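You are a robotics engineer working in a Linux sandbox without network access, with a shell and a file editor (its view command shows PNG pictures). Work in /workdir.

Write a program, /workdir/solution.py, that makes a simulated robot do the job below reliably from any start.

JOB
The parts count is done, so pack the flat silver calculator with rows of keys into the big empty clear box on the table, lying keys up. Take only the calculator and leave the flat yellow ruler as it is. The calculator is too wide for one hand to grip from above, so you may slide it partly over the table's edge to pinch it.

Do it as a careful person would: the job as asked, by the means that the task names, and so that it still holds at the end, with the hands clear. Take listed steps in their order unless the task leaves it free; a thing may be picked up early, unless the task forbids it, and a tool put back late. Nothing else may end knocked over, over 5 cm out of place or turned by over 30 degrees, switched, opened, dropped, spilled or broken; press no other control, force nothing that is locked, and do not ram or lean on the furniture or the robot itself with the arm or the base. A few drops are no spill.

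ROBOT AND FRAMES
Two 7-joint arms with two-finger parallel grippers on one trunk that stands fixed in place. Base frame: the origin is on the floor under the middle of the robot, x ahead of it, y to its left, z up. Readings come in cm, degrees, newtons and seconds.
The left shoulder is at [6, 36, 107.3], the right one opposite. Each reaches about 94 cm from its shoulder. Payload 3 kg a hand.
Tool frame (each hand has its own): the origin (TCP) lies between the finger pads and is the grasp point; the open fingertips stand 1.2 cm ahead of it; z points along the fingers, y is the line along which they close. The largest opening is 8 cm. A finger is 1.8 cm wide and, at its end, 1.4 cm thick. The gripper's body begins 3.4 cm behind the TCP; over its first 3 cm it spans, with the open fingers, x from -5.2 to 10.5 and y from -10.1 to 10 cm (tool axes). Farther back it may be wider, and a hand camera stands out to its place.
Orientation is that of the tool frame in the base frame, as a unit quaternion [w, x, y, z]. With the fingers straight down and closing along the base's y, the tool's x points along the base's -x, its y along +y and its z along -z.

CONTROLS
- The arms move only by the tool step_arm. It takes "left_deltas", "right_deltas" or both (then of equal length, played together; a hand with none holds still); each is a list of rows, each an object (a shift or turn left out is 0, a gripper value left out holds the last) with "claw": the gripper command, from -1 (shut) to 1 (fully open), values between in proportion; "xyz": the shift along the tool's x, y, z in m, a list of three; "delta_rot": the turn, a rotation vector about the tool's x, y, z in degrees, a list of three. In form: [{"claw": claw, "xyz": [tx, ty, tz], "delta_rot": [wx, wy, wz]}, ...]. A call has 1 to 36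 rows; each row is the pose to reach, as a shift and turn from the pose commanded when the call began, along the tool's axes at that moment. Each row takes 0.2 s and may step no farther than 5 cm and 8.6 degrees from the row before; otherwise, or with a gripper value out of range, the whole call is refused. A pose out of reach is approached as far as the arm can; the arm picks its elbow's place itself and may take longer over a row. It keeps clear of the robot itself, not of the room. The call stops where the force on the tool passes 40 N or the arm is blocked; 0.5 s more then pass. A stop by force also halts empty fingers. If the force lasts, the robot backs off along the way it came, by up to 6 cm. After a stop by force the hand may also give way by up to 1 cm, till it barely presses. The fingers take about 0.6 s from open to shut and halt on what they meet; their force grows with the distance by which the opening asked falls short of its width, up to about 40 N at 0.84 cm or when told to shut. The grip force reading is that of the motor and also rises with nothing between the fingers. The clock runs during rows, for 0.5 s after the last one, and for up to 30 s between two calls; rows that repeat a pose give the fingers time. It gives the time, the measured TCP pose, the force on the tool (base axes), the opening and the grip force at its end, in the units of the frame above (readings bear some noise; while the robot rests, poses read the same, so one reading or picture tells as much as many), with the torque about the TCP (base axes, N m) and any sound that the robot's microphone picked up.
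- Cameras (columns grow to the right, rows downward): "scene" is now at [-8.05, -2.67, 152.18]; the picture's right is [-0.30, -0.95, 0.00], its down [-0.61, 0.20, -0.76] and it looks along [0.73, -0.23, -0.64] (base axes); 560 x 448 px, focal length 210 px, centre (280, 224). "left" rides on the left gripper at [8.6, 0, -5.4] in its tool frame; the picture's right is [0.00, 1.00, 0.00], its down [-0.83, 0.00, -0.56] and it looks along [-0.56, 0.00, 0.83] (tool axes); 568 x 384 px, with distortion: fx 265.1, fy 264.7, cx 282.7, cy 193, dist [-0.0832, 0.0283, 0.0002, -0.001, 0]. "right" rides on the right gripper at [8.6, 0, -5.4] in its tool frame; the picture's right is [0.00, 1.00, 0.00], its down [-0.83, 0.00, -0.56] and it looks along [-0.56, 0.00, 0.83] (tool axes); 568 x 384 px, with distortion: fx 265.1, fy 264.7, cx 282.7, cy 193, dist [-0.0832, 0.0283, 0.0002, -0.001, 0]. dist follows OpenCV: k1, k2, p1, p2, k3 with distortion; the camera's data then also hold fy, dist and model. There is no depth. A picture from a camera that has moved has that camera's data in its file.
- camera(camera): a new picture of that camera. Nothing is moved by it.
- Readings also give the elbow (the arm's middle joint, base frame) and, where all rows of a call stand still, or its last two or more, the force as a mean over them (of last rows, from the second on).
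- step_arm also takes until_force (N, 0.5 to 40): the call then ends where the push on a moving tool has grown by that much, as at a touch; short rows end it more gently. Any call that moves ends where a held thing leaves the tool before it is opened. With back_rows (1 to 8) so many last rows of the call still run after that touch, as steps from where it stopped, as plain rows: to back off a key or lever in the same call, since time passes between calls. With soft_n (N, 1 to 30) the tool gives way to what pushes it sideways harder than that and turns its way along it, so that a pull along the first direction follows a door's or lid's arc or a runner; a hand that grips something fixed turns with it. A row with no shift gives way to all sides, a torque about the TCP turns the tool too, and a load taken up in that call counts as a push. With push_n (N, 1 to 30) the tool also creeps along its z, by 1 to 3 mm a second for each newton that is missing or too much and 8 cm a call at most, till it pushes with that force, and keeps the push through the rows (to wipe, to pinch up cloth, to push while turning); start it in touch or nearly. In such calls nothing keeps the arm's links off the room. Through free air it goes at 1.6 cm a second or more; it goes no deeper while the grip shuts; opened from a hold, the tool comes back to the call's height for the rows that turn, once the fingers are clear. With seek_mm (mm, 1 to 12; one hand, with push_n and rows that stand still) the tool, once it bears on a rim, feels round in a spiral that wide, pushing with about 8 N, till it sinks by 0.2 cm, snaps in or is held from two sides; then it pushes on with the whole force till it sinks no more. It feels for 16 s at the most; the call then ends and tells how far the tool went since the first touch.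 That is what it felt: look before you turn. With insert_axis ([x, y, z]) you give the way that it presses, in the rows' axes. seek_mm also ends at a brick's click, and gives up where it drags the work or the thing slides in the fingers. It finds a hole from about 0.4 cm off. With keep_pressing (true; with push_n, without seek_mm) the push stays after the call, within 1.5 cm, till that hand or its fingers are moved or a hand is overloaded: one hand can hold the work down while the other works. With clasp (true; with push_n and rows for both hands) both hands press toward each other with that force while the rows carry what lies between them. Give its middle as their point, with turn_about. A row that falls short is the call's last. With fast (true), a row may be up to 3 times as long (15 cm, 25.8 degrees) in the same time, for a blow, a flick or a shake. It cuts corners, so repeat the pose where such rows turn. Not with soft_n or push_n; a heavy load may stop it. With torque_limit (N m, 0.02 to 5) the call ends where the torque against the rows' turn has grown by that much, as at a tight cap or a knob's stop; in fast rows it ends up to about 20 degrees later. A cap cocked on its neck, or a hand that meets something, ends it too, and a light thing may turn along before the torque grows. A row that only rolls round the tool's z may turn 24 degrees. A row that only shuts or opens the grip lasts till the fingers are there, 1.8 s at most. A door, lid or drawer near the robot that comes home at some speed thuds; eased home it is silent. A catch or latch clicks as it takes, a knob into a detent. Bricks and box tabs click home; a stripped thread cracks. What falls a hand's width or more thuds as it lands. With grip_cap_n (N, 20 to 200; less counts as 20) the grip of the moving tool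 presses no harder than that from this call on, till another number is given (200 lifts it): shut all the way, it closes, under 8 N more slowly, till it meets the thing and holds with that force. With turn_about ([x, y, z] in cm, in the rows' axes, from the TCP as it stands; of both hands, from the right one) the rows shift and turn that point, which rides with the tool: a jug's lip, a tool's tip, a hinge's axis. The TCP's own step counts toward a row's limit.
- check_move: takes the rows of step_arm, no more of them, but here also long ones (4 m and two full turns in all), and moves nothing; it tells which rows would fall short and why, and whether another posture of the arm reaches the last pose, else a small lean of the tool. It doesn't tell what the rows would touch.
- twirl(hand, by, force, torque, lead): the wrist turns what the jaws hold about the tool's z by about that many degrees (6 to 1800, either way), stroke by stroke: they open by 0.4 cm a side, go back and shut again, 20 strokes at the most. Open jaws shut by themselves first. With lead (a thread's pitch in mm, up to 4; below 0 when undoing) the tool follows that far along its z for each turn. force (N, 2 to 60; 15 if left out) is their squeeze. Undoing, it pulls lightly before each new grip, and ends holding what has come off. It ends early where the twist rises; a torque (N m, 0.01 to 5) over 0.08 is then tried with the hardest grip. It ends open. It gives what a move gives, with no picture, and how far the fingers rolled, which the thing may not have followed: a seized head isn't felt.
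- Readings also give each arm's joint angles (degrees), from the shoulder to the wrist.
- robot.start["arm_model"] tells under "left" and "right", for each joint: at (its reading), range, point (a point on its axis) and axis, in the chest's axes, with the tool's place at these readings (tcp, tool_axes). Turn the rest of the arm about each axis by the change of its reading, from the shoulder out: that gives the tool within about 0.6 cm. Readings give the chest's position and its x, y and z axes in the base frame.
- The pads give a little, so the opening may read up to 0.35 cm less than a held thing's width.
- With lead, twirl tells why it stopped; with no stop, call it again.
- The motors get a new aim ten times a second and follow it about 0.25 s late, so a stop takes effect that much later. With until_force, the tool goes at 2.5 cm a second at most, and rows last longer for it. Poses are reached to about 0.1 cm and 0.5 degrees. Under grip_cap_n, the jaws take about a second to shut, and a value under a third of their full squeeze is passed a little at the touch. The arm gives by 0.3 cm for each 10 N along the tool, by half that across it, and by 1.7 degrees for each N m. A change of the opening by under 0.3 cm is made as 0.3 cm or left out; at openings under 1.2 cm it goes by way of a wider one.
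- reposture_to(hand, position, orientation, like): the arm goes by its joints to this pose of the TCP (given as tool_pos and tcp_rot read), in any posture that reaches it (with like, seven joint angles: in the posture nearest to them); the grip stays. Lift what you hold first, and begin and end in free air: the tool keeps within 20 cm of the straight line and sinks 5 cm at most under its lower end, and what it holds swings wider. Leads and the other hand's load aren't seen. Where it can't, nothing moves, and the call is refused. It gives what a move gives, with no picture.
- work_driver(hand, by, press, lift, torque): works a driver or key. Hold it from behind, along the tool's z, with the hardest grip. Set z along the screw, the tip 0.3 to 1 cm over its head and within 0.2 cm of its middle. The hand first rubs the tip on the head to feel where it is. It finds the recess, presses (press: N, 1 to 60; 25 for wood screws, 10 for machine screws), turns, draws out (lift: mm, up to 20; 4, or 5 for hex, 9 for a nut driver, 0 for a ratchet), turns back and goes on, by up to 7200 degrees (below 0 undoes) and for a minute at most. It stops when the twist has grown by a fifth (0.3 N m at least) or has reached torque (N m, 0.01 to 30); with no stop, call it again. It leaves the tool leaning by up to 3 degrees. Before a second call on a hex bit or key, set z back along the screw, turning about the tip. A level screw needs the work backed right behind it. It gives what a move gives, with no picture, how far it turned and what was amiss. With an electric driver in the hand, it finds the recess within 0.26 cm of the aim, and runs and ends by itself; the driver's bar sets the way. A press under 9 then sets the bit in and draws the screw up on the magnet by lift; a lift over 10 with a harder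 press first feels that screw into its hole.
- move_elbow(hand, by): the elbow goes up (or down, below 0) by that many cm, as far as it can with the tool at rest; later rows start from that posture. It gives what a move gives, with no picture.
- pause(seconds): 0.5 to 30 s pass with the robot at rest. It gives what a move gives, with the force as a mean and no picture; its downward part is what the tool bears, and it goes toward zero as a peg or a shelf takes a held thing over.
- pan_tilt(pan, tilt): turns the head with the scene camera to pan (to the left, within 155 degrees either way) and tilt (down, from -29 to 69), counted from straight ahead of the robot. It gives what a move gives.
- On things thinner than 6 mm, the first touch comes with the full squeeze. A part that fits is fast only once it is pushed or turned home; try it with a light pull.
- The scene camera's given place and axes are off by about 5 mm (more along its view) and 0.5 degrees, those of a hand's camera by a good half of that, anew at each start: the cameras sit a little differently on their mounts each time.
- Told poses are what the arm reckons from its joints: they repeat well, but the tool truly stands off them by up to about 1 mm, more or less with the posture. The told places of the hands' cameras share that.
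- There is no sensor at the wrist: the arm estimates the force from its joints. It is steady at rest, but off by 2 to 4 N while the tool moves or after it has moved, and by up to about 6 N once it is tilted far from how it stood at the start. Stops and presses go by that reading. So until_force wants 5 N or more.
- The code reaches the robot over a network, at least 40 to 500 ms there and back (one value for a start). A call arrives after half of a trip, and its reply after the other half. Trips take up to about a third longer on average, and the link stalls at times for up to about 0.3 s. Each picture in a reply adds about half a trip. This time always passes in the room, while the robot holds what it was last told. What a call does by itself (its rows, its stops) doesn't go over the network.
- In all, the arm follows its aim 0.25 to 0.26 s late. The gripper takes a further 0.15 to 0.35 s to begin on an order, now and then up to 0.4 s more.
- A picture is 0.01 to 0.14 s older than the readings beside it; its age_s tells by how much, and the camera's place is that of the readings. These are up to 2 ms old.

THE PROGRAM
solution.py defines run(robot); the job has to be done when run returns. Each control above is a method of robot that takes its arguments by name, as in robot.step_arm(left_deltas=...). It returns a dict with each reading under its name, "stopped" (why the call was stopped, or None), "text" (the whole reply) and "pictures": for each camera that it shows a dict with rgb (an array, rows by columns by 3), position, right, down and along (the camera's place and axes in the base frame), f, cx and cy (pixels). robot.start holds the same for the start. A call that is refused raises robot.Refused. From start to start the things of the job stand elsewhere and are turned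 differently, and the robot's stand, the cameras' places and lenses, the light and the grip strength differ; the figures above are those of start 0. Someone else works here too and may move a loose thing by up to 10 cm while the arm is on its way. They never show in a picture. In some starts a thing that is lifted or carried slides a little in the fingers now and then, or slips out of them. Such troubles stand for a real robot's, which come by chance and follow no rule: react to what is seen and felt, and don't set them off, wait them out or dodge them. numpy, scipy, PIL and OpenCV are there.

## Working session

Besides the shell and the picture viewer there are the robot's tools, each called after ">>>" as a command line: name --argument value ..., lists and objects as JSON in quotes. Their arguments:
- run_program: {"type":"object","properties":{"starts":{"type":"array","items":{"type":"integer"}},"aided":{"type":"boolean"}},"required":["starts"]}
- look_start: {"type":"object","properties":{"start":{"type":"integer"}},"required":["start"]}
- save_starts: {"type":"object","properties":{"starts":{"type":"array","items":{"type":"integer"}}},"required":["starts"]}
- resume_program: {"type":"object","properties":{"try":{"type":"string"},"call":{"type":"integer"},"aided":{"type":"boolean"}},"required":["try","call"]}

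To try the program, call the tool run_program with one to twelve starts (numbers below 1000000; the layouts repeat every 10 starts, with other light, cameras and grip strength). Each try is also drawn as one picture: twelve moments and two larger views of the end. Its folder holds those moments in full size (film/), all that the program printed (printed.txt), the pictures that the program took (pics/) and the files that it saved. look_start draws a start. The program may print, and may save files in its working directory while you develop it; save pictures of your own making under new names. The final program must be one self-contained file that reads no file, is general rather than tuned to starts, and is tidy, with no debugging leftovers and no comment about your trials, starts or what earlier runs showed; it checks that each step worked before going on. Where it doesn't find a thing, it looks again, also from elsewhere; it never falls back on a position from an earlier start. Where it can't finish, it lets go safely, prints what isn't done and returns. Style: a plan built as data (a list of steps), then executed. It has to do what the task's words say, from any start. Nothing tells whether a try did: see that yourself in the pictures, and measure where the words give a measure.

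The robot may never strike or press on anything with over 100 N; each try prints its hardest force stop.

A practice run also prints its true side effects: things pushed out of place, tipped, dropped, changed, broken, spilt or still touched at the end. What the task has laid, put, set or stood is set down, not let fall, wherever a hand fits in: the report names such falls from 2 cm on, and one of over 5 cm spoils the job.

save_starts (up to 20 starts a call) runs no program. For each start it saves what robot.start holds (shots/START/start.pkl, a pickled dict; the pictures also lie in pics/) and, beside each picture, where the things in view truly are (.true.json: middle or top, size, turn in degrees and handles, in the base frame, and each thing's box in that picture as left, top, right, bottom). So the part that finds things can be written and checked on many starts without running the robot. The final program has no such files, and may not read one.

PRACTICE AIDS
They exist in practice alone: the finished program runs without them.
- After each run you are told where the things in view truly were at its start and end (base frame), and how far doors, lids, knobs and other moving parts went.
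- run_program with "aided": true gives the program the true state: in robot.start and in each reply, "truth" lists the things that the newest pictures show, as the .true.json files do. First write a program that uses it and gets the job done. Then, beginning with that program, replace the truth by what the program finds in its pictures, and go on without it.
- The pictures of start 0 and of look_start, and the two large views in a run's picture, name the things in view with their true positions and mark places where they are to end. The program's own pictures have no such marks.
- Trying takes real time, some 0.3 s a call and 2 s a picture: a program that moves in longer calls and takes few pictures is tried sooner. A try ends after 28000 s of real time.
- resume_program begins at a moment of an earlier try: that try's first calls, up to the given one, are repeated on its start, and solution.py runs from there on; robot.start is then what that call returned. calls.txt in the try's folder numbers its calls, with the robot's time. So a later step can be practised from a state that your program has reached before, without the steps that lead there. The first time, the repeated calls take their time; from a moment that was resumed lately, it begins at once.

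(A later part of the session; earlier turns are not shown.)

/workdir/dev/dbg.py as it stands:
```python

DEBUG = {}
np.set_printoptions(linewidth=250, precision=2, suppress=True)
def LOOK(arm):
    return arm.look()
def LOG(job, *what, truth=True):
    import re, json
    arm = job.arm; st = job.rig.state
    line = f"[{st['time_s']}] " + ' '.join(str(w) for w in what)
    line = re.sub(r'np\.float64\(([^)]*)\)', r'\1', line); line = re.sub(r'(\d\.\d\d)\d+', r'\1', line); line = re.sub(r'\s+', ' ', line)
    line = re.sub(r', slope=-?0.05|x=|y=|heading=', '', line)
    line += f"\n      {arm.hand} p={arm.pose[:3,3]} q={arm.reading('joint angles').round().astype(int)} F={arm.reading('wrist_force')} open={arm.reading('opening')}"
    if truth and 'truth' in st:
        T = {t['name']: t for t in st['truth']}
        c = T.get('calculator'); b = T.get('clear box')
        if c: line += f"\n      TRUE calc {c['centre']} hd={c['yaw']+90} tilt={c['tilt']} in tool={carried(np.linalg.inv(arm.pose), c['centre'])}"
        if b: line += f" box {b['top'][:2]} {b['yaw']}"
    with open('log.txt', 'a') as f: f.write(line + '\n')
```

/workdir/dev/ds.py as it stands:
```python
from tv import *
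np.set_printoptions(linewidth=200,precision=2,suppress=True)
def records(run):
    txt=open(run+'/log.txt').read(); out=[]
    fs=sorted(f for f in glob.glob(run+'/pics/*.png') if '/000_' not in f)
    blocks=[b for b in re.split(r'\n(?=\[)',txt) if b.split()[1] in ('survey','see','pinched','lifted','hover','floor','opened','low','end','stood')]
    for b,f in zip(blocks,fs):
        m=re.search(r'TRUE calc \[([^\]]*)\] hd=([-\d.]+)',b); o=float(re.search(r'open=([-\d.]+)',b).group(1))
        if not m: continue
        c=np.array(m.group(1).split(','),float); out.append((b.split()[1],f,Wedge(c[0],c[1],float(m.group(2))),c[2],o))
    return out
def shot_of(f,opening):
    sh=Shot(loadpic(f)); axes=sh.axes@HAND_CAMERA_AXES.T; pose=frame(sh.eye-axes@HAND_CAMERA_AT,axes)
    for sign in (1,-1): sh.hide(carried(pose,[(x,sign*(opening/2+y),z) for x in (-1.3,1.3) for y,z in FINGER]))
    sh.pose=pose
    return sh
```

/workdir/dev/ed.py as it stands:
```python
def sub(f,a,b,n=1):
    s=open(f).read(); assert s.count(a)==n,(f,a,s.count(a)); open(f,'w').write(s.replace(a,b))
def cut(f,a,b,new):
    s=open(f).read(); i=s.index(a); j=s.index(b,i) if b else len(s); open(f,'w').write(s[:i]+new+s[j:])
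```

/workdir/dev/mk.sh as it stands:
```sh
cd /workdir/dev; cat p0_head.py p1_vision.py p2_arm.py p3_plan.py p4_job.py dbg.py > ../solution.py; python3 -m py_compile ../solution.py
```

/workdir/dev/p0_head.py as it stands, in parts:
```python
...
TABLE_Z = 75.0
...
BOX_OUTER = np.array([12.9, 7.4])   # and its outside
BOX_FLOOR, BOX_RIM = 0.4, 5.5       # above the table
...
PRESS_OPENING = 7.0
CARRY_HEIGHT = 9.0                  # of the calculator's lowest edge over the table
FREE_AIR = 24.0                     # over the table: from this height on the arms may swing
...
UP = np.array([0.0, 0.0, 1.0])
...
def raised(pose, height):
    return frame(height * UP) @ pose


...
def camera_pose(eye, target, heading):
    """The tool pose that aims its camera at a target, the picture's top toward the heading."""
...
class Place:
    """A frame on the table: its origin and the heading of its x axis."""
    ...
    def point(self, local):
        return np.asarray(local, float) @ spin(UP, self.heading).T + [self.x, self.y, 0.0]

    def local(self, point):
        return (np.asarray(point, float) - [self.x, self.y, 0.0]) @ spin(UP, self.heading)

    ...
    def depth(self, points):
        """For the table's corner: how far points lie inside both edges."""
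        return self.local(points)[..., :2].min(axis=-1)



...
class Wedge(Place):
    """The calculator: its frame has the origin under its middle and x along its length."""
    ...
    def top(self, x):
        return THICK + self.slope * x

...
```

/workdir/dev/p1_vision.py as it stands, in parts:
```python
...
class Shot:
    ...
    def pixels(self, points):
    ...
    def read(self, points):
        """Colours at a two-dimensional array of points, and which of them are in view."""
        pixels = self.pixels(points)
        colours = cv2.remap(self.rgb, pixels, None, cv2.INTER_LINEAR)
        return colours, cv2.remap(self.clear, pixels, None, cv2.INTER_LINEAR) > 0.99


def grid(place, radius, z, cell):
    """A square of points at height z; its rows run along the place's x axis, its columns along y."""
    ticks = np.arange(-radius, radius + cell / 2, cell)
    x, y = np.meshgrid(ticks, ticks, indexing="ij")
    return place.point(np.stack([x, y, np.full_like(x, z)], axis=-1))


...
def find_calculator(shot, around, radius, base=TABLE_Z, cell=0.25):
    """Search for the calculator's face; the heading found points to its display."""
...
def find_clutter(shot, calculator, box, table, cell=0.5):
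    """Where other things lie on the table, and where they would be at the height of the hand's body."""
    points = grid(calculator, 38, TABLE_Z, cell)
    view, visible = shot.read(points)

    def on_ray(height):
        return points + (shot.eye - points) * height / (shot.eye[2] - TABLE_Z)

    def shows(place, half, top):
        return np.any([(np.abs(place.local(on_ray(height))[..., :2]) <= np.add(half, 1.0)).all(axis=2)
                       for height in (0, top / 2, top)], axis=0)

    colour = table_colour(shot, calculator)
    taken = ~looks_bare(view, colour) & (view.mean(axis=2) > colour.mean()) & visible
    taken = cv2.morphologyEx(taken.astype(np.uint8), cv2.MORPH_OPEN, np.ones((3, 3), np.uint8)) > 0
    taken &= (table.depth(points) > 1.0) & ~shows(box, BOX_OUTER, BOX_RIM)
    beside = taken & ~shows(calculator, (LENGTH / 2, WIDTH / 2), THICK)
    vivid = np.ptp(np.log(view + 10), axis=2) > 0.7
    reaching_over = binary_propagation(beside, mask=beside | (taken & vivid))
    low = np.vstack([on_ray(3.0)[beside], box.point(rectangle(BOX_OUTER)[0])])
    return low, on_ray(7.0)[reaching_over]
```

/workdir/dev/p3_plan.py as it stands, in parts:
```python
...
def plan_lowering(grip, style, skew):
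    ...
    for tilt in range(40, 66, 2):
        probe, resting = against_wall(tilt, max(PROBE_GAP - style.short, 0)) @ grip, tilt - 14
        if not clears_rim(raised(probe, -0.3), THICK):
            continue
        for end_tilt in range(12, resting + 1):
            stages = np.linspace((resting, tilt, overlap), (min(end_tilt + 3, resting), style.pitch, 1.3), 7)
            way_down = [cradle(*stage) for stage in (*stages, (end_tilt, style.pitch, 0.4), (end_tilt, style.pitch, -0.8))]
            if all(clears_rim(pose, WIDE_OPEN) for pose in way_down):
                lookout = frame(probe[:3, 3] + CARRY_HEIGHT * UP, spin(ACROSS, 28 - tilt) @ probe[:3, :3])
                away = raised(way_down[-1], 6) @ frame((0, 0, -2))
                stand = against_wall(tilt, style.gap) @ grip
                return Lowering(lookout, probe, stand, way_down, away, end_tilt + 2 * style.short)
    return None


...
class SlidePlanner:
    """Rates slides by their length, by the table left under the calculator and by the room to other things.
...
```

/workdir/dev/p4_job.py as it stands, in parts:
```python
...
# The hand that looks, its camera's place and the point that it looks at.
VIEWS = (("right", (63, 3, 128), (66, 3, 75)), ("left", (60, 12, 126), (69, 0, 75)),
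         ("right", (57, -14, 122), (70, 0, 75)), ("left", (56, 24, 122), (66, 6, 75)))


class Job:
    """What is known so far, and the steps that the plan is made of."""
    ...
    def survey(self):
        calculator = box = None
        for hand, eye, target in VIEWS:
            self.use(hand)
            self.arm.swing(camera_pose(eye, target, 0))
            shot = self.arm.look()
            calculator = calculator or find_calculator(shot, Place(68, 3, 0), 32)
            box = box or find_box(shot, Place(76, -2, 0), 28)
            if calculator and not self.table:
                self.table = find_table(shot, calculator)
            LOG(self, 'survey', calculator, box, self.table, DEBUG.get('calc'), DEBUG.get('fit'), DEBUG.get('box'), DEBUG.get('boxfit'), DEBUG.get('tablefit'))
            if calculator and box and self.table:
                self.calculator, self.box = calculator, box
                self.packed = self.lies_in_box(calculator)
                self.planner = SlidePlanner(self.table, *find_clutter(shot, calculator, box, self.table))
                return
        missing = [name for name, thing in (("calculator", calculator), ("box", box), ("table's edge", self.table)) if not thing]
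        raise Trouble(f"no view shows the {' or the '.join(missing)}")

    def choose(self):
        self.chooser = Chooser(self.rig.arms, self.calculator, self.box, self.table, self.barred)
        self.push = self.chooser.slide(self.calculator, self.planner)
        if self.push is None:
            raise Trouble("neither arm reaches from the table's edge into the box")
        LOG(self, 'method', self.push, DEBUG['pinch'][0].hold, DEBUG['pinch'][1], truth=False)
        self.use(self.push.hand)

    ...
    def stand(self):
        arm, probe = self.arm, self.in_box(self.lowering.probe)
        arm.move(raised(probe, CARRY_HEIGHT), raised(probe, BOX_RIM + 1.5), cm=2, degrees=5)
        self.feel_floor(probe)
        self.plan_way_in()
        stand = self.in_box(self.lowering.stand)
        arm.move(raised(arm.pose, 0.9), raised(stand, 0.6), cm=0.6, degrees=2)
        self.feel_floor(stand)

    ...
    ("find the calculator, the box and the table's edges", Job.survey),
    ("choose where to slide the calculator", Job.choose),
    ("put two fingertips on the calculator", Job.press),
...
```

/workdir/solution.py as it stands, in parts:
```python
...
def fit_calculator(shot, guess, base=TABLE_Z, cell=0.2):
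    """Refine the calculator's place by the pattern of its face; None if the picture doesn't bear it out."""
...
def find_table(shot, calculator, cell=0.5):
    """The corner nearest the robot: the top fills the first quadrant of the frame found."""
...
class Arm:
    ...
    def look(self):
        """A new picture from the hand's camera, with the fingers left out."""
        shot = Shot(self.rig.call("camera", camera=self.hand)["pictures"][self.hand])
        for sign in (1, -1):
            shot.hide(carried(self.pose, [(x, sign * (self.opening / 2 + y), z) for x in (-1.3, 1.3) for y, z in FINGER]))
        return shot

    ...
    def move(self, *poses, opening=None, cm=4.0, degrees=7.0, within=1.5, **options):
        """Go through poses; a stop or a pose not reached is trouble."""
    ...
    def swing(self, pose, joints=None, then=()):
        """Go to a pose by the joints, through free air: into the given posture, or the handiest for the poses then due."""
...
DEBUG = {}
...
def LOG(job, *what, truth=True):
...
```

View /workdir/runs/022_start62/film.png

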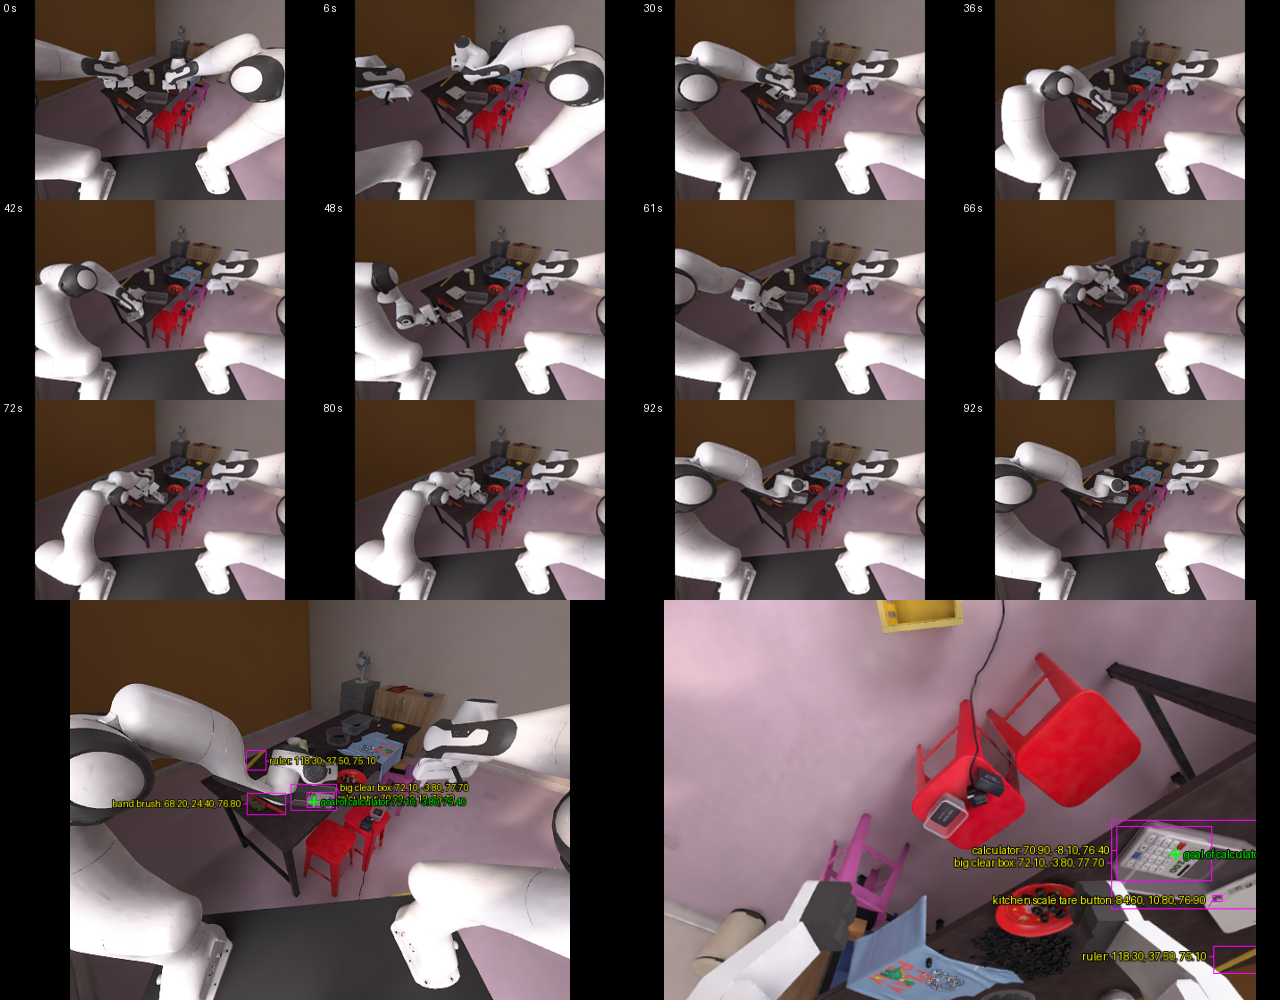

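```bash
cd /workdir/dev; cat > /tmp/a.py <<'E'
import sys; sys.path.insert(0,'.')
from ds import *
R='../runs/022_start62/pics/'
out=[]
for f in ('004_right','008_left'):
    sh=shot_of(R+f+'.png',8); c=Wedge(49.36,9.3,142.06); b=Place(72.1,-3.69,76.08); t=Place(38.94,10.13,-45.14)
    low,tall=find_clutter(sh,c,b,t)
    im=sh.rgb[:,:,::-1].astype(np.uint8).copy()
    for u,v in sh.pixels(tall)[::3]: cv2.circle(im,(int(u),int(v)),0,(0,255,0),-1)
    out.append(im)
out+=[cv2.imread(R+f+'.png') for f in ('021_left','026_left','032_left','035_left')]
cv2.imwrite('m.png',np.vstack([np.hstack(out[i:i+2]) for i in (0,2,4)]))
E
python3 /tmp/a.py
```

```text
(no output)
```

View /workdir/dev/m.png

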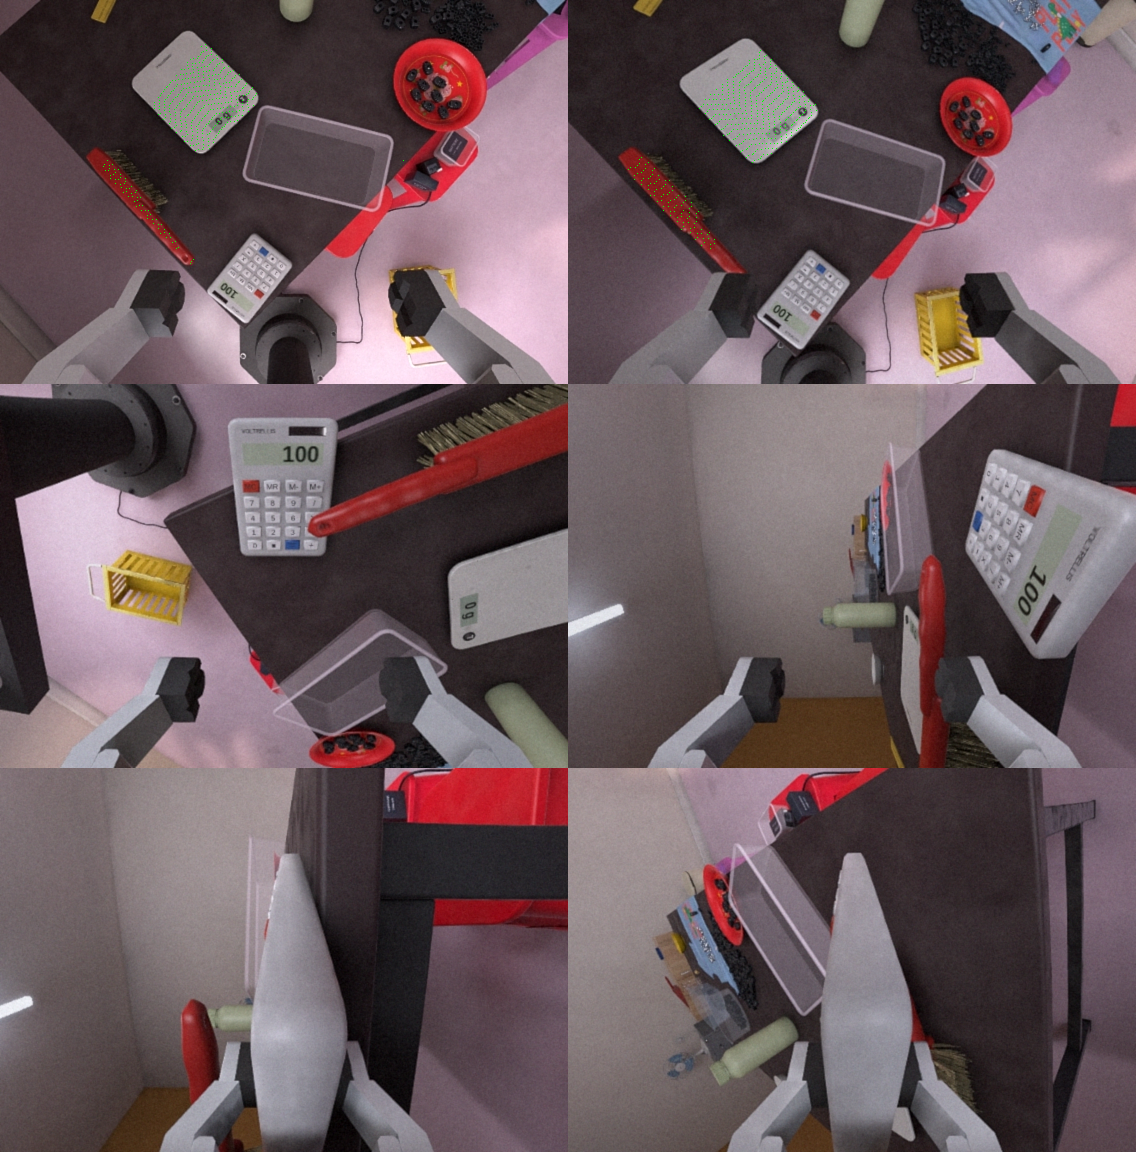

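```bash
cd /workdir/dev; python3 - <<'E'
from ed import *
sub('p4_job.py','''                self.planner = SlidePlanner(self.table, *find_clutter(shot, calculator, box, self.table))
''','')
sub('p4_job.py','''    def choose(self):''','''    def map_clutter(self):
        """Seen from over the table's corner, all that stands on the table shows against its top."""
        eye, target = self.table.point([(0, 0, TABLE_Z + 48), (8, 8, TABLE_Z)])
        self.arm.swing(camera_pose(eye, target, self.table.heading + 45))
        shot = self.arm.look()
        LOG(self, 'scan', self.table, find_table(shot, self.calculator), DEBUG.get('tablefit'), fit_calculator(shot, self.calculator))
        self.planner = SlidePlanner(self.table, *find_clutter(shot, self.calculator, self.box, self.table))

    def choose(self):''')
sub('p4_job.py','''    ("choose where''','''    ("see what else lies in the way", Job.map_clutter),
    ("choose where''')
sub('p0_head.py','CARRY_HEIGHT = 9.0 ','CARRY_HEIGHT = 11.0')
sub('p3_plan.py','probe[:3, 3] + CARRY_HEIGHT * UP','probe[:3, 3] + (BOX_RIM + 3.5) * UP')
sub('p4_job.py','arm.move(raised(probe, CARRY_HEIGHT), raised(probe, BOX_RIM + 1.5)','arm.move(raised(probe, BOX_RIM + 3.5), raised(probe, BOX_RIM + 1.5)')
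sub('ds.py',"('survey','see'","('survey','scan','see'")
E
sh mk.sh; cat >> ../solution.py <<'E'
def run(robot):
    job = Job(robot); job.survey(); job.map_clutter()
E
```

```text
(no output)
```

>>> run_program --starts '[60,61,62,63,64,65,66,67,68,69]' --aided true

```text
start 60: the program ran to its end; ended at 11 s after 5 calls; force stops 0; side effects: none; picture: runs/023_start60/film.png
truly, at the start (base frame, cm): calculator middle [69.9, -4.1, 76.0], turned 57.0 degrees; clear box top [85.8, -11.7, 75.4], turned 45.0 degrees; ruler middle [115.5, 27.1, 75.1], turned -52.0 degrees; hand brush middle [76.0, 18.0, 78.9], turned 45.0 degrees
truly, at the end (base frame, cm): calculator middle [69.9, -4.1, 76.0], turned 57.0 degrees; clear box top [85.8, -11.7, 75.4], turned 45.0 degrees; ruler middle [115.5, 27.1, 75.1], turned -52.0 degrees

start 61: the program ran to its end; ended at 13 s after 5 calls; force stops 0; side effects: none; picture: runs/023_start61/film.png
truly, at the start (base frame, cm): calculator middle [59.0, 4.7, 76.0], turned 175.0 degrees; clear box top [80.8, -8.1, 75.4], turned 88.0 degrees; ruler middle [112.3, 44.5, 75.1], turned 128.0 degrees; hand brush middle [74.8, 23.9, 78.9], turned 45.0 degrees; finished cord lock middle [86.1, -33.9, 76.0], turned 114.0 degrees; finished cord lock middle [87.4, -30.8, 76.0], turned 143.0 degrees; big clear box middle [80.8, -8.1, 77.7], turned 88.0 degrees; cord lock button middle [87.9, -30.2, 76.0], slid to -0.0 (shut 0.0, open 0.4); cord lock button middle [88.0, -35.8, 76.0], slid to -0.0 (shut 0.0, open 0.4); finished cord lock middle [87.9, -36.5, 76.0], turned 171.0 degrees; cord lock button middle [89.3, -28.5, 76.0], slid to -0.0 (shut 0.0, open 0.4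); finished cord lock middle [89.6, -32.7, 76.0], turned 120.0 degrees; finished cord lock middle [90.0, -28.1, 76.0], turned -63.0 degrees; finished cord lock middle [92.0, -29.9, 76.0], turned 131.0 degrees; red plate middle [91.9, -33.1, 76.1], turned -45.0 degrees
truly, at the end (base frame, cm): calculator middle [59.0, 4.7, 76.0], turned 175.0 degrees; clear box top [80.8, -8.1, 75.4], turned 88.0 degrees; ruler middle [112.3, 44.5, 75.1], turned 128.0 degrees
truly, parts that move: cord lock button slides from 0 (shut) to 4 (open) mm: -0 at the start, -0 to -0 on the way, -0 at the end

start 62: the program ran to its end; ended at 19 s after 8 calls; force stops 0; side effects: none; picture: runs/023_start62/film.png
truly, at the start (base frame, cm): calculator middle [49.6, 9.2, 76.0], turned 51.0 degrees; clear box top [72.1, -3.6, 75.4], turned 76.0 degrees; ruler middle [118.3, 37.5, 75.1], turned 159.0 degrees; hand brush middle [63.4, 28.5, 78.9], turned 45.0 degrees; big clear box middle [72.1, -3.6, 77.7], turned 76.0 degrees; finished cord lock middle [82.6, -30.3, 76.0], turned 114.0 degrees; finished cord lock middle [83.9, -27.2, 76.0], turned 143.0 degrees; cord lock button middle [85.8, -24.9, 76.0], slid to -0.0 (shut 0.0, open 0.4); finished cord lock middle [86.5, -24.6, 76.0], turned -63.0 degrees; cord lock button middle [84.5, -32.2, 76.0], slid to -0.0 (shut 0.0, open 0.4); finished cord lock middle [84.4, -33.0, 76.0], turned 171.0 degrees; finished cord lock middle [86.1, -29.1, 76.0], turned 120.0 degrees; finished cord lock middle [88.4, -26.4, 76.0], turned 131.0 degrees; red plate middle [88.4, -29.5, 76.1], turned -45.0 degrees; finished cord lock middle [90.5, -23.8, 76.0], turned 57.0 degrees; cord lock button middle [88.9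, -30.4, 76.0], slid to -0.0 (shut 0.0, open 0.4)
truly, at the end (base frame, cm): calculator middle [49.6, 9.2, 76.0], turned 51.0 degrees; clear box top [72.1, -3.6, 75.4], turned 76.0 degrees; ruler middle [118.3, 37.5, 75.1], turned 159.0 degrees
truly, parts that move: cord lock button slides from 0 (shut) to 4 (open) mm: -0 at the start, -0 to -0 on the way, -0 at the end

start 63: the program ran to its end; ended at 13 s after 5 calls; force stops 0; side effects: none; picture: runs/023_start63/film.png
truly, at the start (base frame, cm): calculator middle [54.4, 11.3, 76.0], turned -132.0 degrees; clear box top [76.7, -4.2, 75.4], turned -93.0 degrees; ruler middle [107.2, 34.0, 75.1], turned -62.0 degrees; hand brush middle [71.3, 27.8, 78.9], turned 45.0 degrees; big clear box middle [76.7, -4.2, 77.7], turned -93.0 degrees; kitchen scale middle [94.6, 20.0, 75.9], turned -45.0 degrees; finished cord lock middle [89.7, -30.3, 76.0], turned 114.0 degrees
truly, at the end (base frame, cm): calculator middle [54.4, 11.3, 76.0], turned -132.0 degrees; clear box top [76.7, -4.2, 75.4], turned -93.0 degrees; ruler middle [107.2, 34.0, 75.1], turned -62.0 degrees

start 64: the program ran to its end; ended at 13 s after 5 calls; force stops 0; side effects: none; picture: runs/023_start64/film.png
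truly, at the start (base frame, cm): calculator middle [64.8, 5.7, 76.0], turned -134.0 degrees; clear box top [86.3, 4.2, 75.4], turned -132.0 degrees; ruler middle [130.0, 40.7, 75.1], turned 128.0 degrees; hand brush middle [78.1, 34.2, 78.9], turned 45.0 degrees
truly, at the end (base frame, cm): calculator middle [64.8, 5.7, 76.0], turned -134.0 degrees; clear box top [86.3, 4.2, 75.4], turned -132.0 degrees; ruler middle [130.0, 40.7, 75.1], turned 128.0 degrees

start 65: the program ran to its end; ended at 12 s after 5 calls; force stops 0; side effects: none; picture: runs/023_start65/film.png
truly, at the start (base frame, cm): calculator middle [61.0, -1.4, 76.0], turned -126.0 degrees; clear box top [80.0, -13.5, 75.4], turned 51.0 degrees; ruler middle [111.4, 33.1, 75.1], turned -29.0 degrees; hand brush middle [74.8, 17.2, 78.9], turned 45.0 degrees; big clear box middle [80.0, -13.5, 77.7], turned 51.0 degrees
truly, at the end (base frame, cm): calculator middle [61.0, -1.4, 76.0], turned -126.0 degrees; clear box top [80.0, -13.5, 75.4], turned 51.0 degrees; ruler middle [111.4, 33.1, 75.1], turned -29.0 degrees

start 66: the program ran to its end; ended at 12 s after 5 calls; force stops 0; side effects: none; picture: runs/023_start66/film.png
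truly, at the start (base frame, cm): calculator middle [71.0, 10.5, 76.0], turned -18.0 degrees; clear box top [83.7, -5.6, 75.4], turned 65.0 degrees; ruler middle [122.8, 47.1, 75.1], turned 148.0 degrees; big clear box middle [83.7, -5.6, 77.7], turned 65.0 degrees
truly, at the end (base frame, cm): calculator middle [71.0, 10.5, 76.0], turned -18.0 degrees; clear box top [83.7, -5.6, 75.4], turned 65.0 degrees; ruler middle [122.8, 47.1, 75.1], turned 148.0 degrees

start 67: the program ran to its end; ended at 15 s after 5 calls; force stops 0; side effects: none; picture: runs/023_start67/film.png
truly, at the start (base frame, cm): calculator middle [57.8, 11.4, 76.0], turned -9.0 degrees; clear box top [78.5, -5.1, 75.4], turned 148.0 degrees; ruler middle [125.0, 25.5, 75.1], turned -61.0 degrees; hand brush middle [78.2, 27.2, 78.9], turned 45.0 degrees; big clear box middle [78.5, -5.1, 77.7], turned 148.0 degrees
truly, at the end (base frame, cm): calculator middle [57.8, 11.4, 76.0], turned -9.0 degrees; clear box top [78.5, -5.1, 75.4], turned 148.0 degrees; ruler middle [125.0, 25.5, 75.1], turned -61.0 degrees

start 68: the program ran to its end; ended at 12 s after 5 calls; force stops 0; side effects: none; picture: runs/023_start68/film.png
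truly, at the start (base frame, cm): calculator middle [55.8, 3.9, 76.0], turned -110.0 degrees; clear box top [83.1, -4.6, 75.4], turned 154.0 degrees; ruler middle [124.7, 28.4, 75.1], turned 139.0 degrees; big clear box middle [83.1, -4.6, 77.7], turned 154.0 degrees; hand brush middle [84.4, 26.4, 78.9], turned 45.0 degrees
truly, at the end (base frame, cm): calculator middle [55.8, 3.9, 76.0], turned -110.0 degrees; clear box top [83.1, -4.6, 75.4], turned 154.0 degrees; ruler middle [124.7, 28.4, 75.1], turned 139.0 degrees

start 69: the program ran to its end; ended at 13 s after 5 calls; force stops 0; side effects: none; picture: runs/023_start69/film.png
truly, at the start (base frame, cm): calculator middle [56.9, 16.0, 76.0], turned -180.0 degrees; clear box top [82.7, 3.3, 75.4], turned 59.0 degrees; ruler middle [110.2, 47.9, 75.1], turned 128.0 degrees; hand brush middle [80.0, 36.2, 78.9], turned 45.0 degrees; finished cord lock middle [82.6, -30.3, 76.0], turned 114.0 degrees; finished cord lock middle [83.9, -27.3, 76.0], turned 143.0 degrees
truly, at the end (base frame, cm): calculator middle [56.9, 16.0, 76.0], turned -180.0 degrees; clear box top [82.7, 3.3, 75.4], turned 59.0 degrees; ruler middle [110.2, 47.9, 75.1], turned 128.0 degrees
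```

```bash
cd /workdir/dev; grep -h -A1 ' scan ' ../runs/023_*/log.txt | cut -c1-220; cat > cl.py <<'E'
from ds import *
def nums(s): return [float(v) for v in s.split(',')[:3]]
ims=[]
for run in sorted(glob.glob(f'../runs/{sys.argv[1]}_*')):
    t=open(run+'/log.txt').read(); l=[x for x in t.split('\n') if ' survey ' in x and 'None' not in x][0]
    c=Wedge(*nums(re.search(r'Wedge\(([^)]*)\)',l).group(1))); b,tb=[Place(*nums(x)) for x in re.findall(r'Place\(([^)]*)\)',l)]
    f=[r for r in records(run) if r[0]=='scan'][0][1]
    sh=shot_of(f,8); low,tall=find_clutter(sh,c,b,tb)
    im=sh.rgb[:,:,::-1].astype(np.uint8).copy()
    for u,v in sh.pixels(tall): cv2.circle(im,(int(u),int(v)),0,(0,255,0),-1)
    ims.append(im[:340,60:508])
while len(ims)%3: ims.append(0*ims[0])
cv2.imwrite('m.png',np.vstack([np.hstack(ims[i:i+3]) for i in range(0,len(ims),3)]))
E
python3 cl.py 023
```

```text
[11.3] scan Place(50.08, 7.12, -45.09) Place(49.94, 7.08, -45.03) (array([102, 116]), array([116, 116])) Wedge(70.43, -4.34, 147.67)
      right p=[ 48.23   7.15 113.03] q=[ 16  -4  35 124 -56  41 -90] F=[-1.5 -2.4  0.7] open=7.99
--
[12.2] scan Place(42.50, 6.92, -44.76) Place(42.21, 6.94, -44.77) (array([111, 116]), array([116, 116])) Wedge(58.60, 4.65, 264.35)
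      right p=[ 40.56   6.86 112.97] q=[ 19 -14  38 132 -48  41 -90] F=[ 0.  -3.1  0.4] open=7.99
--
[18.6] scan Place(38.92, 10.13, -45.10) Place(38.78, 10.06, -44.98) (array([110, 116]), array([116, 116])) Wedge(49.42, 8.64, 142.00)
      left p=[ 37.04  10.12 113.  ] q=[  38  -43    9  160  -47   37 -101] F=[ 1.3 -2.6  0.7] open=7.99
--
[12.6] scan Place(46.17, 10.63, -44.63) Place(46.18, 10.65, -44.62) (array([106, 106]), array([116, 116])) Wedge(54.61, 11.32, 318.74)
      right p=[ 44.26  10.61 113.02] q=[ 22  -3  36 122 -56  46 -87] F=[ 3.3 -2.1 -0.2] open=8.01
--
[12.8] scan Place(46.48, 18.12, -45.16) Place(46.29, 18.16, -45.19) (array([ 94, 116]), array([116, 116])) Wedge(64.90, 6.14, 315.37)
      right p=[ 44.56  18.11 113.01] q=[ 26  12  40 106 -62  58 -84] F=[-1.  -0.9  0.2] open=8.0
--
[12.1] scan Place(42.49, 7.20, -44.77) Place(42.40, 7.17, -44.74) (array([ 97, 108]), array([116, 116])) Wedge(60.94, -1.22, 323.43)
      right p=[ 40.59   7.12 113.06] q=[ 19 -14  38 132 -49  42 -89] F=[-0.5  0.8 -1.1] open=8.01
--
[11.8] scan Place(49.73, 14.32, -45.36) Place(49.56, 14.30, -45.32) (array([106, 116]), array([116, 116])) Wedge(71.08, 10.46, 71.18)
      right p=[ 47.84  14.38 112.97] q=[ 25   8  34 111 -60  51 -86] F=[ 0.4 -1.2 -1.7] open=8.0
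--
[13.6] scan Place(45.89, 10.87, -44.81) Place(45.91, 10.83, -44.80) (array([111, 114]), array([116, 116])) Wedge(57.72, 11.68, 81.68)
      right p=[ 43.93  10.87 113.02] q=[ 14  -3  44 122 -55  46 -87] F=[ 0.9 -1.7  2. ] open=7.99
--
[11.6] scan Place(45.68, 3.29, -45.05) Place(45.62, 3.37, -45.10) (array([114, 107]), array([116, 116])) Wedge(55.54, 3.64, 340.40)
      right p=[ 43.84   3.3  112.98] q=[ 17 -16  34 135 -48  36 -94] F=[ 4.2  0.1 -0.4] open=8.0
--
[12.6] scan Place(39.41, 10.28, -44.66) Place(39.20, 10.51, -44.66) (array([112, 114]), array([116, 116])) Wedge(56.96, 15.98, 270.31)
      right p=[ 37.53  10.32 113.01] q=[ 19 -11  43 128 -49  47 -86] F=[-0.5  0.2 -0.2] open=8.0
```

View /workdir/dev/m.png

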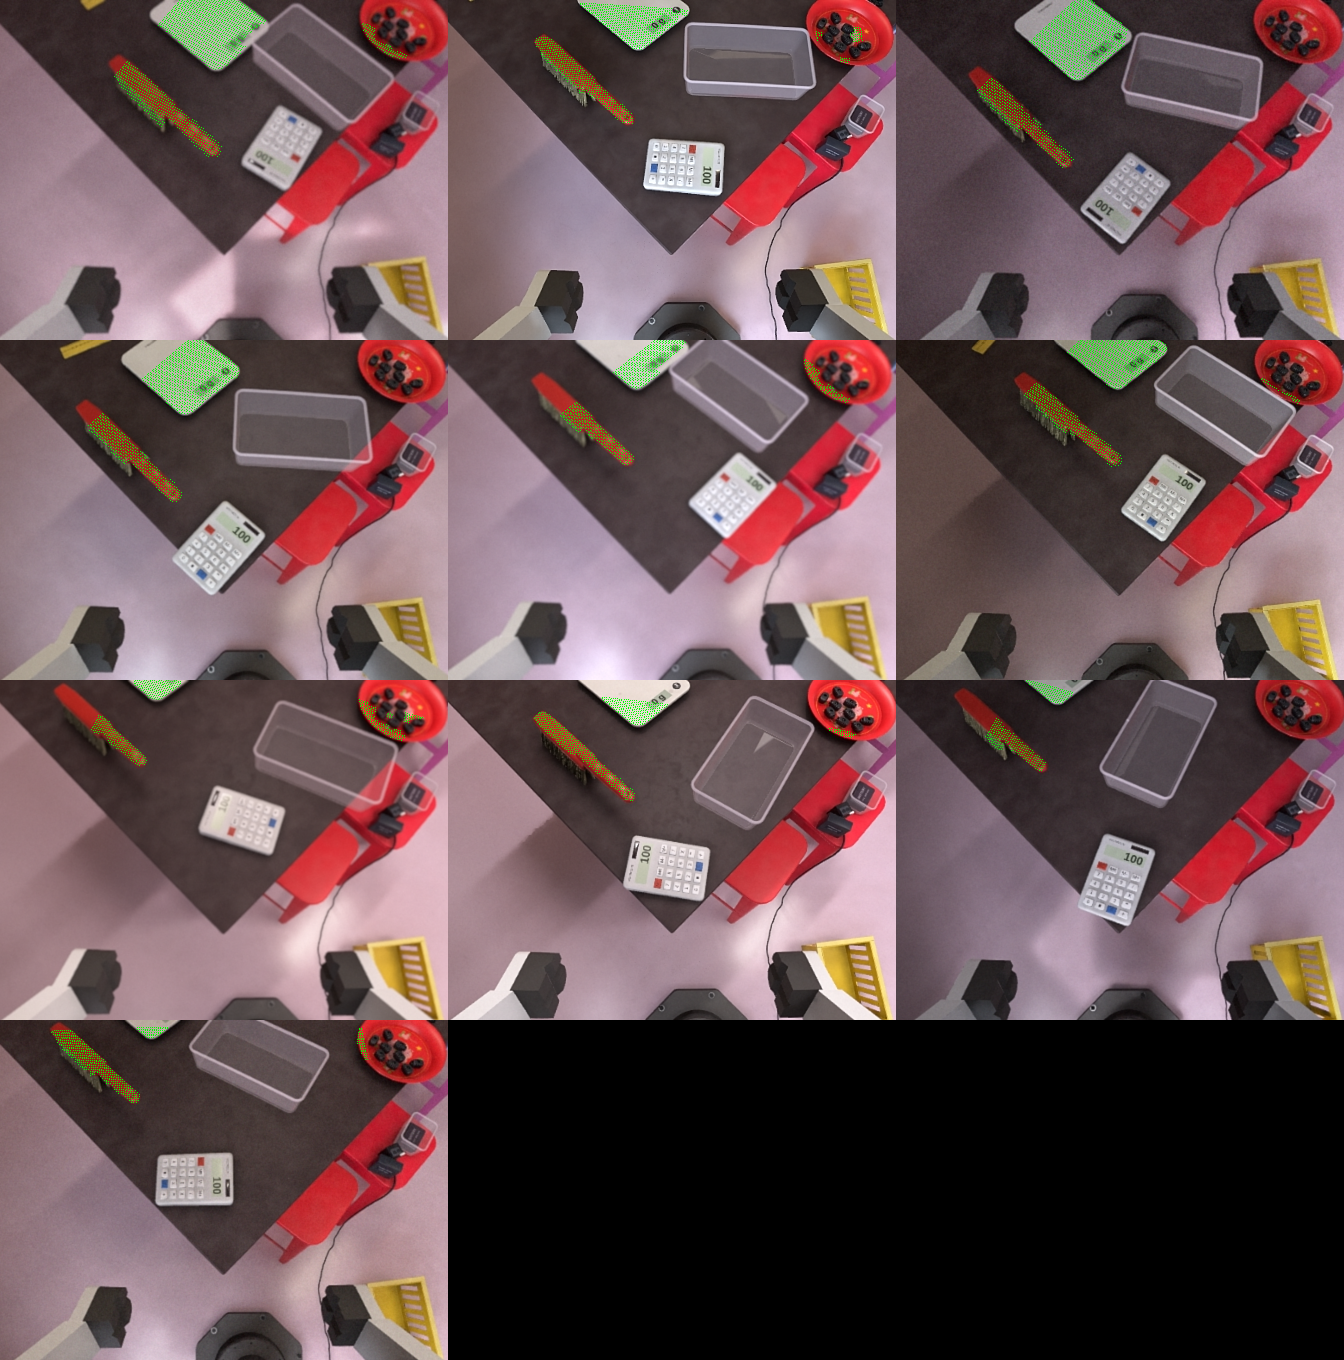

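```bash
cd /workdir/dev; python3 - <<'E'
from ed import *
sub('p1_vision.py','''    points = grid(calculator, 38, TABLE_Z, cell)
    view, visible = shot.read(points)

    def on_ray''','''    points = grid(Place(*table.point((31, 31, 0))[:2], table.heading), 30, TABLE_Z, cell)
    view, visible = shot.read(points)

    def on_ray''')
sub('p1_vision.py','(view.mean(axis=2) > colour.mean()) & visible','(view.max(axis=2) > colour.max()) & visible')
sub('p1_vision.py','taken &= (table.depth(points) > 1.0) & ~shows(box, BOX_OUTER, BOX_RIM)','taken &= ~shows(box, BOX_OUTER, BOX_RIM)')
sub('p4_job.py','''        LOG(self, 'scan', self.table, find_table(shot, self.calculator), DEBUG.get('tablefit'), fit_calculator(shot, self.calculator))
''','''        self.calculator = find_calculator(shot, self.calculator, 11) or self.calculator
        self.table = find_table(shot, self.calculator) or self.table
        LOG(self, 'scan', self.calculator, self.table, DEBUG['fit'], DEBUG.get('tablefit'))
''')
sub('p4_job.py','''VIEWS = (("right", (63, 3, 128), (66, 3, 75)), ("left", (60, 12, 126), (69, 0, 75)),
         ("right", (57, -14, 122), (70, 0, 75)), ("left", (56, 24, 122), (66, 6, 75)))''','''VIEWS = (("right", (63, 3, 128), (66, 3, 75)),
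         ("right", (47, 8, 124), (62, 6, 75)),
         ("right", (57, -14, 122), (70, 0, 75)),
         ("left", (60, 12, 126), (69, 0, 75)),
         ("left", (56, 24, 122), (66, 6, 75)))''')
s=open('cl.py').read()
s=s.replace("sh=shot_of(f,8); low","sh=shot_of(f,8); c=find_calculator(sh,c,11); tb=find_table(sh,c); print(run,c,tb,DEBUG['fit']); low")
open('cl.py','w').write(s)
E
sh mk.sh; python3 cl.py 023 | sed 's/np.float64//g' | sed -E 's/([0-9]\.[0-9]{2})[0-9]+/\1/g'
```

```text
../runs/023_start60 Wedge(x=(70.44), y=(-4.33), heading=(147.99), slope=0.05) Place(x=(49.94), y=(7.08), heading=(-45.03)) 0.84
../runs/023_start61 Wedge(x=(58.60), y=(4.65), heading=(264.44), slope=0.05) Place(x=(42.21), y=(6.94), heading=(-44.77)) 0.93
../runs/023_start62 Wedge(x=(49.49), y=(8.71), heading=(141.71), slope=0.05) Place(x=(38.78), y=(10.06), heading=(-44.98)) 0.93
../runs/023_start63 Wedge(x=(54.61), y=(11.30), heading=(318.85), slope=0.05) Place(x=(46.18), y=(10.65), heading=(-44.62)) 0.91
../runs/023_start64 Wedge(x=(64.89), y=(6.13), heading=(315.39), slope=0.05) Place(x=(46.29), y=(18.16), heading=(-45.19)) 0.89
../runs/023_start65 Wedge(x=(60.93), y=(-1.23), heading=(323.52), slope=0.05) Place(x=(42.40), y=(7.17), heading=(-44.74)) 0.89
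../runs/023_start66 Wedge(x=(71.07), y=(10.46), heading=(71.23), slope=0.05) Place(x=(49.56), y=(14.30), heading=(-45.33)) 0.88
../runs/023_start67 Wedge(x=(57.72), y=(11.68), heading=(81.65), slope=0.05) Place(x=(45.91), y=(10.83), heading=(-44.80)) 0.9
../runs/023_start68 Wedge(x=(55.54), y=(3.64), heading=(340.31), slope=0.05) Place(x=(45.62), y=(3.37), heading=(-45.10)) 0.91
../runs/023_start69 Wedge(x=(56.97), y=(16.02), heading=(270.20), slope=0.05) Place(x=(39.20), y=(10.51), heading=(-44.66)) 0.9
```

View /workdir/dev/m.png

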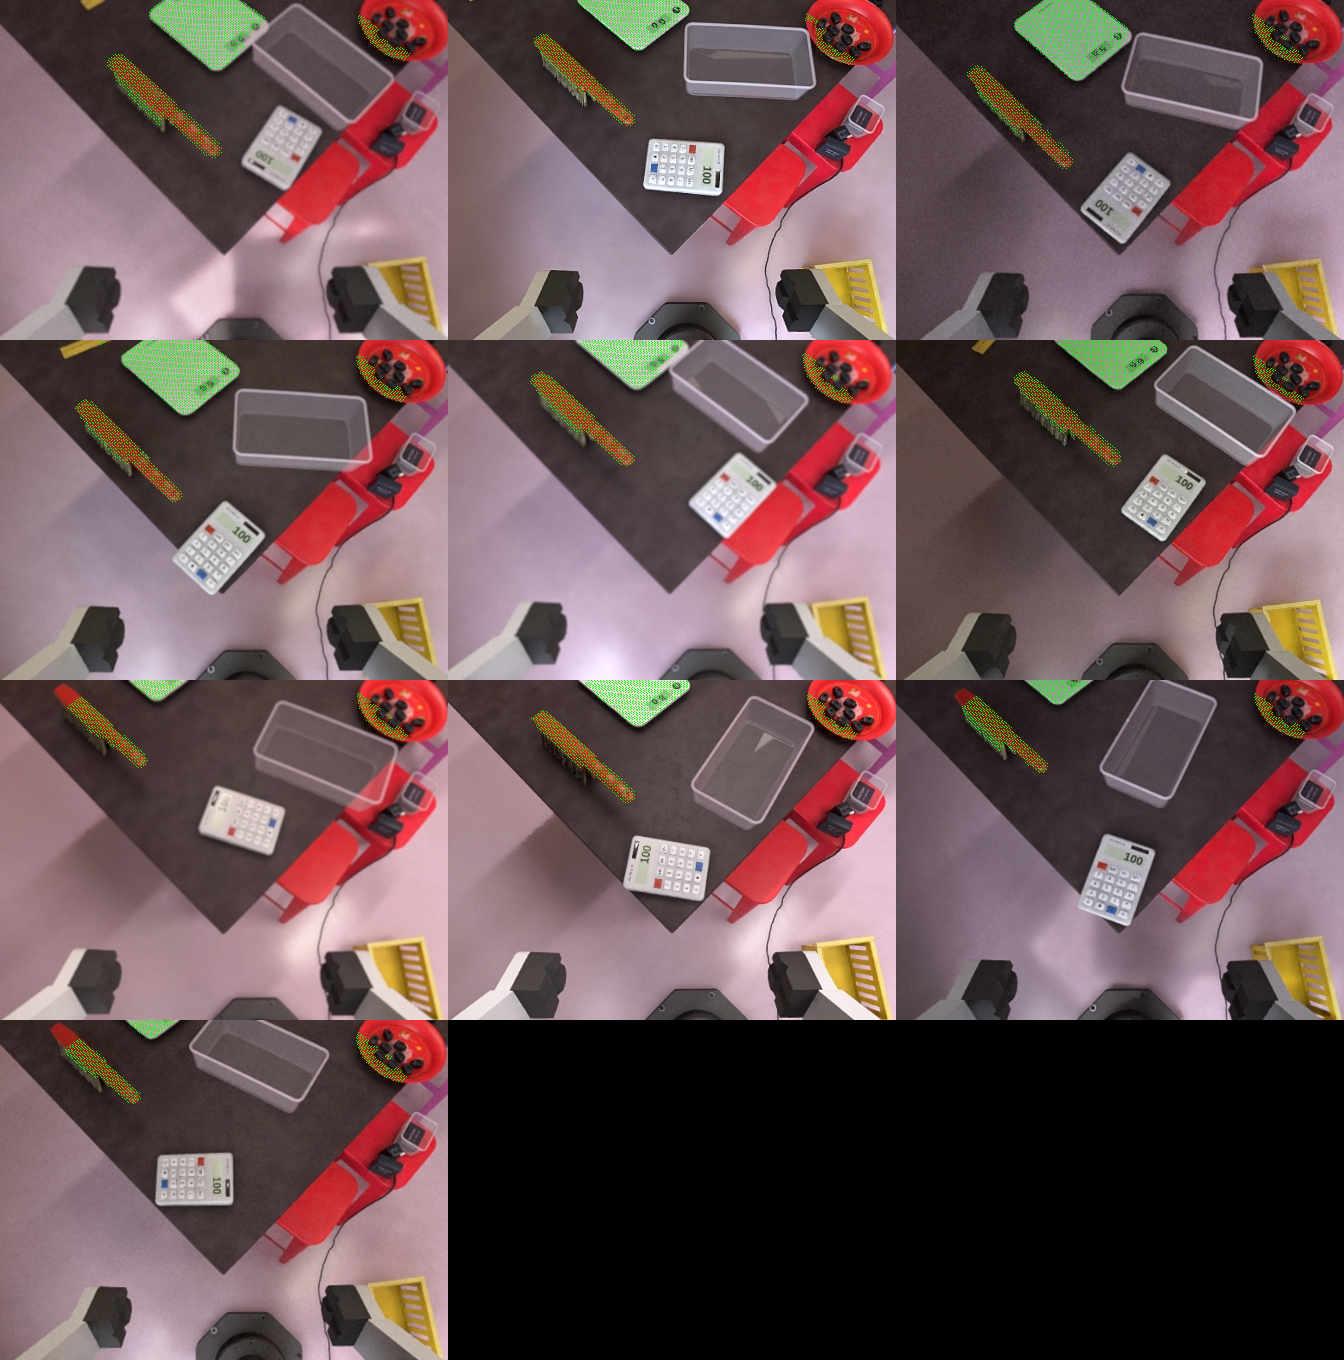

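```bash
cd /workdir/dev; cat > /tmp/a.py <<'E'
import sys; sys.path.insert(0,'.')
from ds import *
BR={0:(76,18),1:(74.8,23.9),2:(63.4,28.5),3:(71.3,27.8),4:(78.1,34.3),5:(74.8,17.2),6:(88,36),7:(78.2,27.2),8:(84.4,26.4),9:(80,36.2)}
def nums(s): return [float(v) for v in s.split(',')[:3]]
for run in sorted(glob.glob('../runs/023_*')):
    t=open(run+'/log.txt').read(); l=[x for x in t.split('\n') if ' survey ' in x and 'None' not in x][0]
    c=Wedge(*nums(re.search(r'Wedge\(([^)]*)\)',l).group(1))); b,tb=[Place(*nums(x)) for x in re.findall(r'Place\(([^)]*)\)',l)]
    f=[r for r in records(run) if r[0]=='scan'][0][1]
    sh=shot_of(f,8); c=find_calculator(sh,c,11); tb=find_table(sh,c); low,tall=find_clutter(sh,c,b,tb)
    L=Place(*BR[int(run[-1])],45).local(tall); L=L[(np.abs(L[:,1])<5)&(L[:,0]<-8)]
    print(run[-2:],'tip %.1f y %.1f..%.1f'%(L[:,0].min(),L[:,1].min(),L[:,1].max()))
E
python3 /tmp/a.py
```

```text
60 tip -14.2 y -1.7..1.3
61 tip -14.9 y -0.9..1.7
62 tip -14.6 y -1.6..1.0
63 tip -14.0 y -1.1..1.1
64 tip -13.9 y -1.0..1.6
65 tip -14.1 y -1.2..1.8
66 tip -11.8 y -0.8..1.8
67 tip -13.9 y -1.0..1.5
68 tip -14.7 y -0.9..1.7
69 tip -14.5 y -1.1..1.5
```

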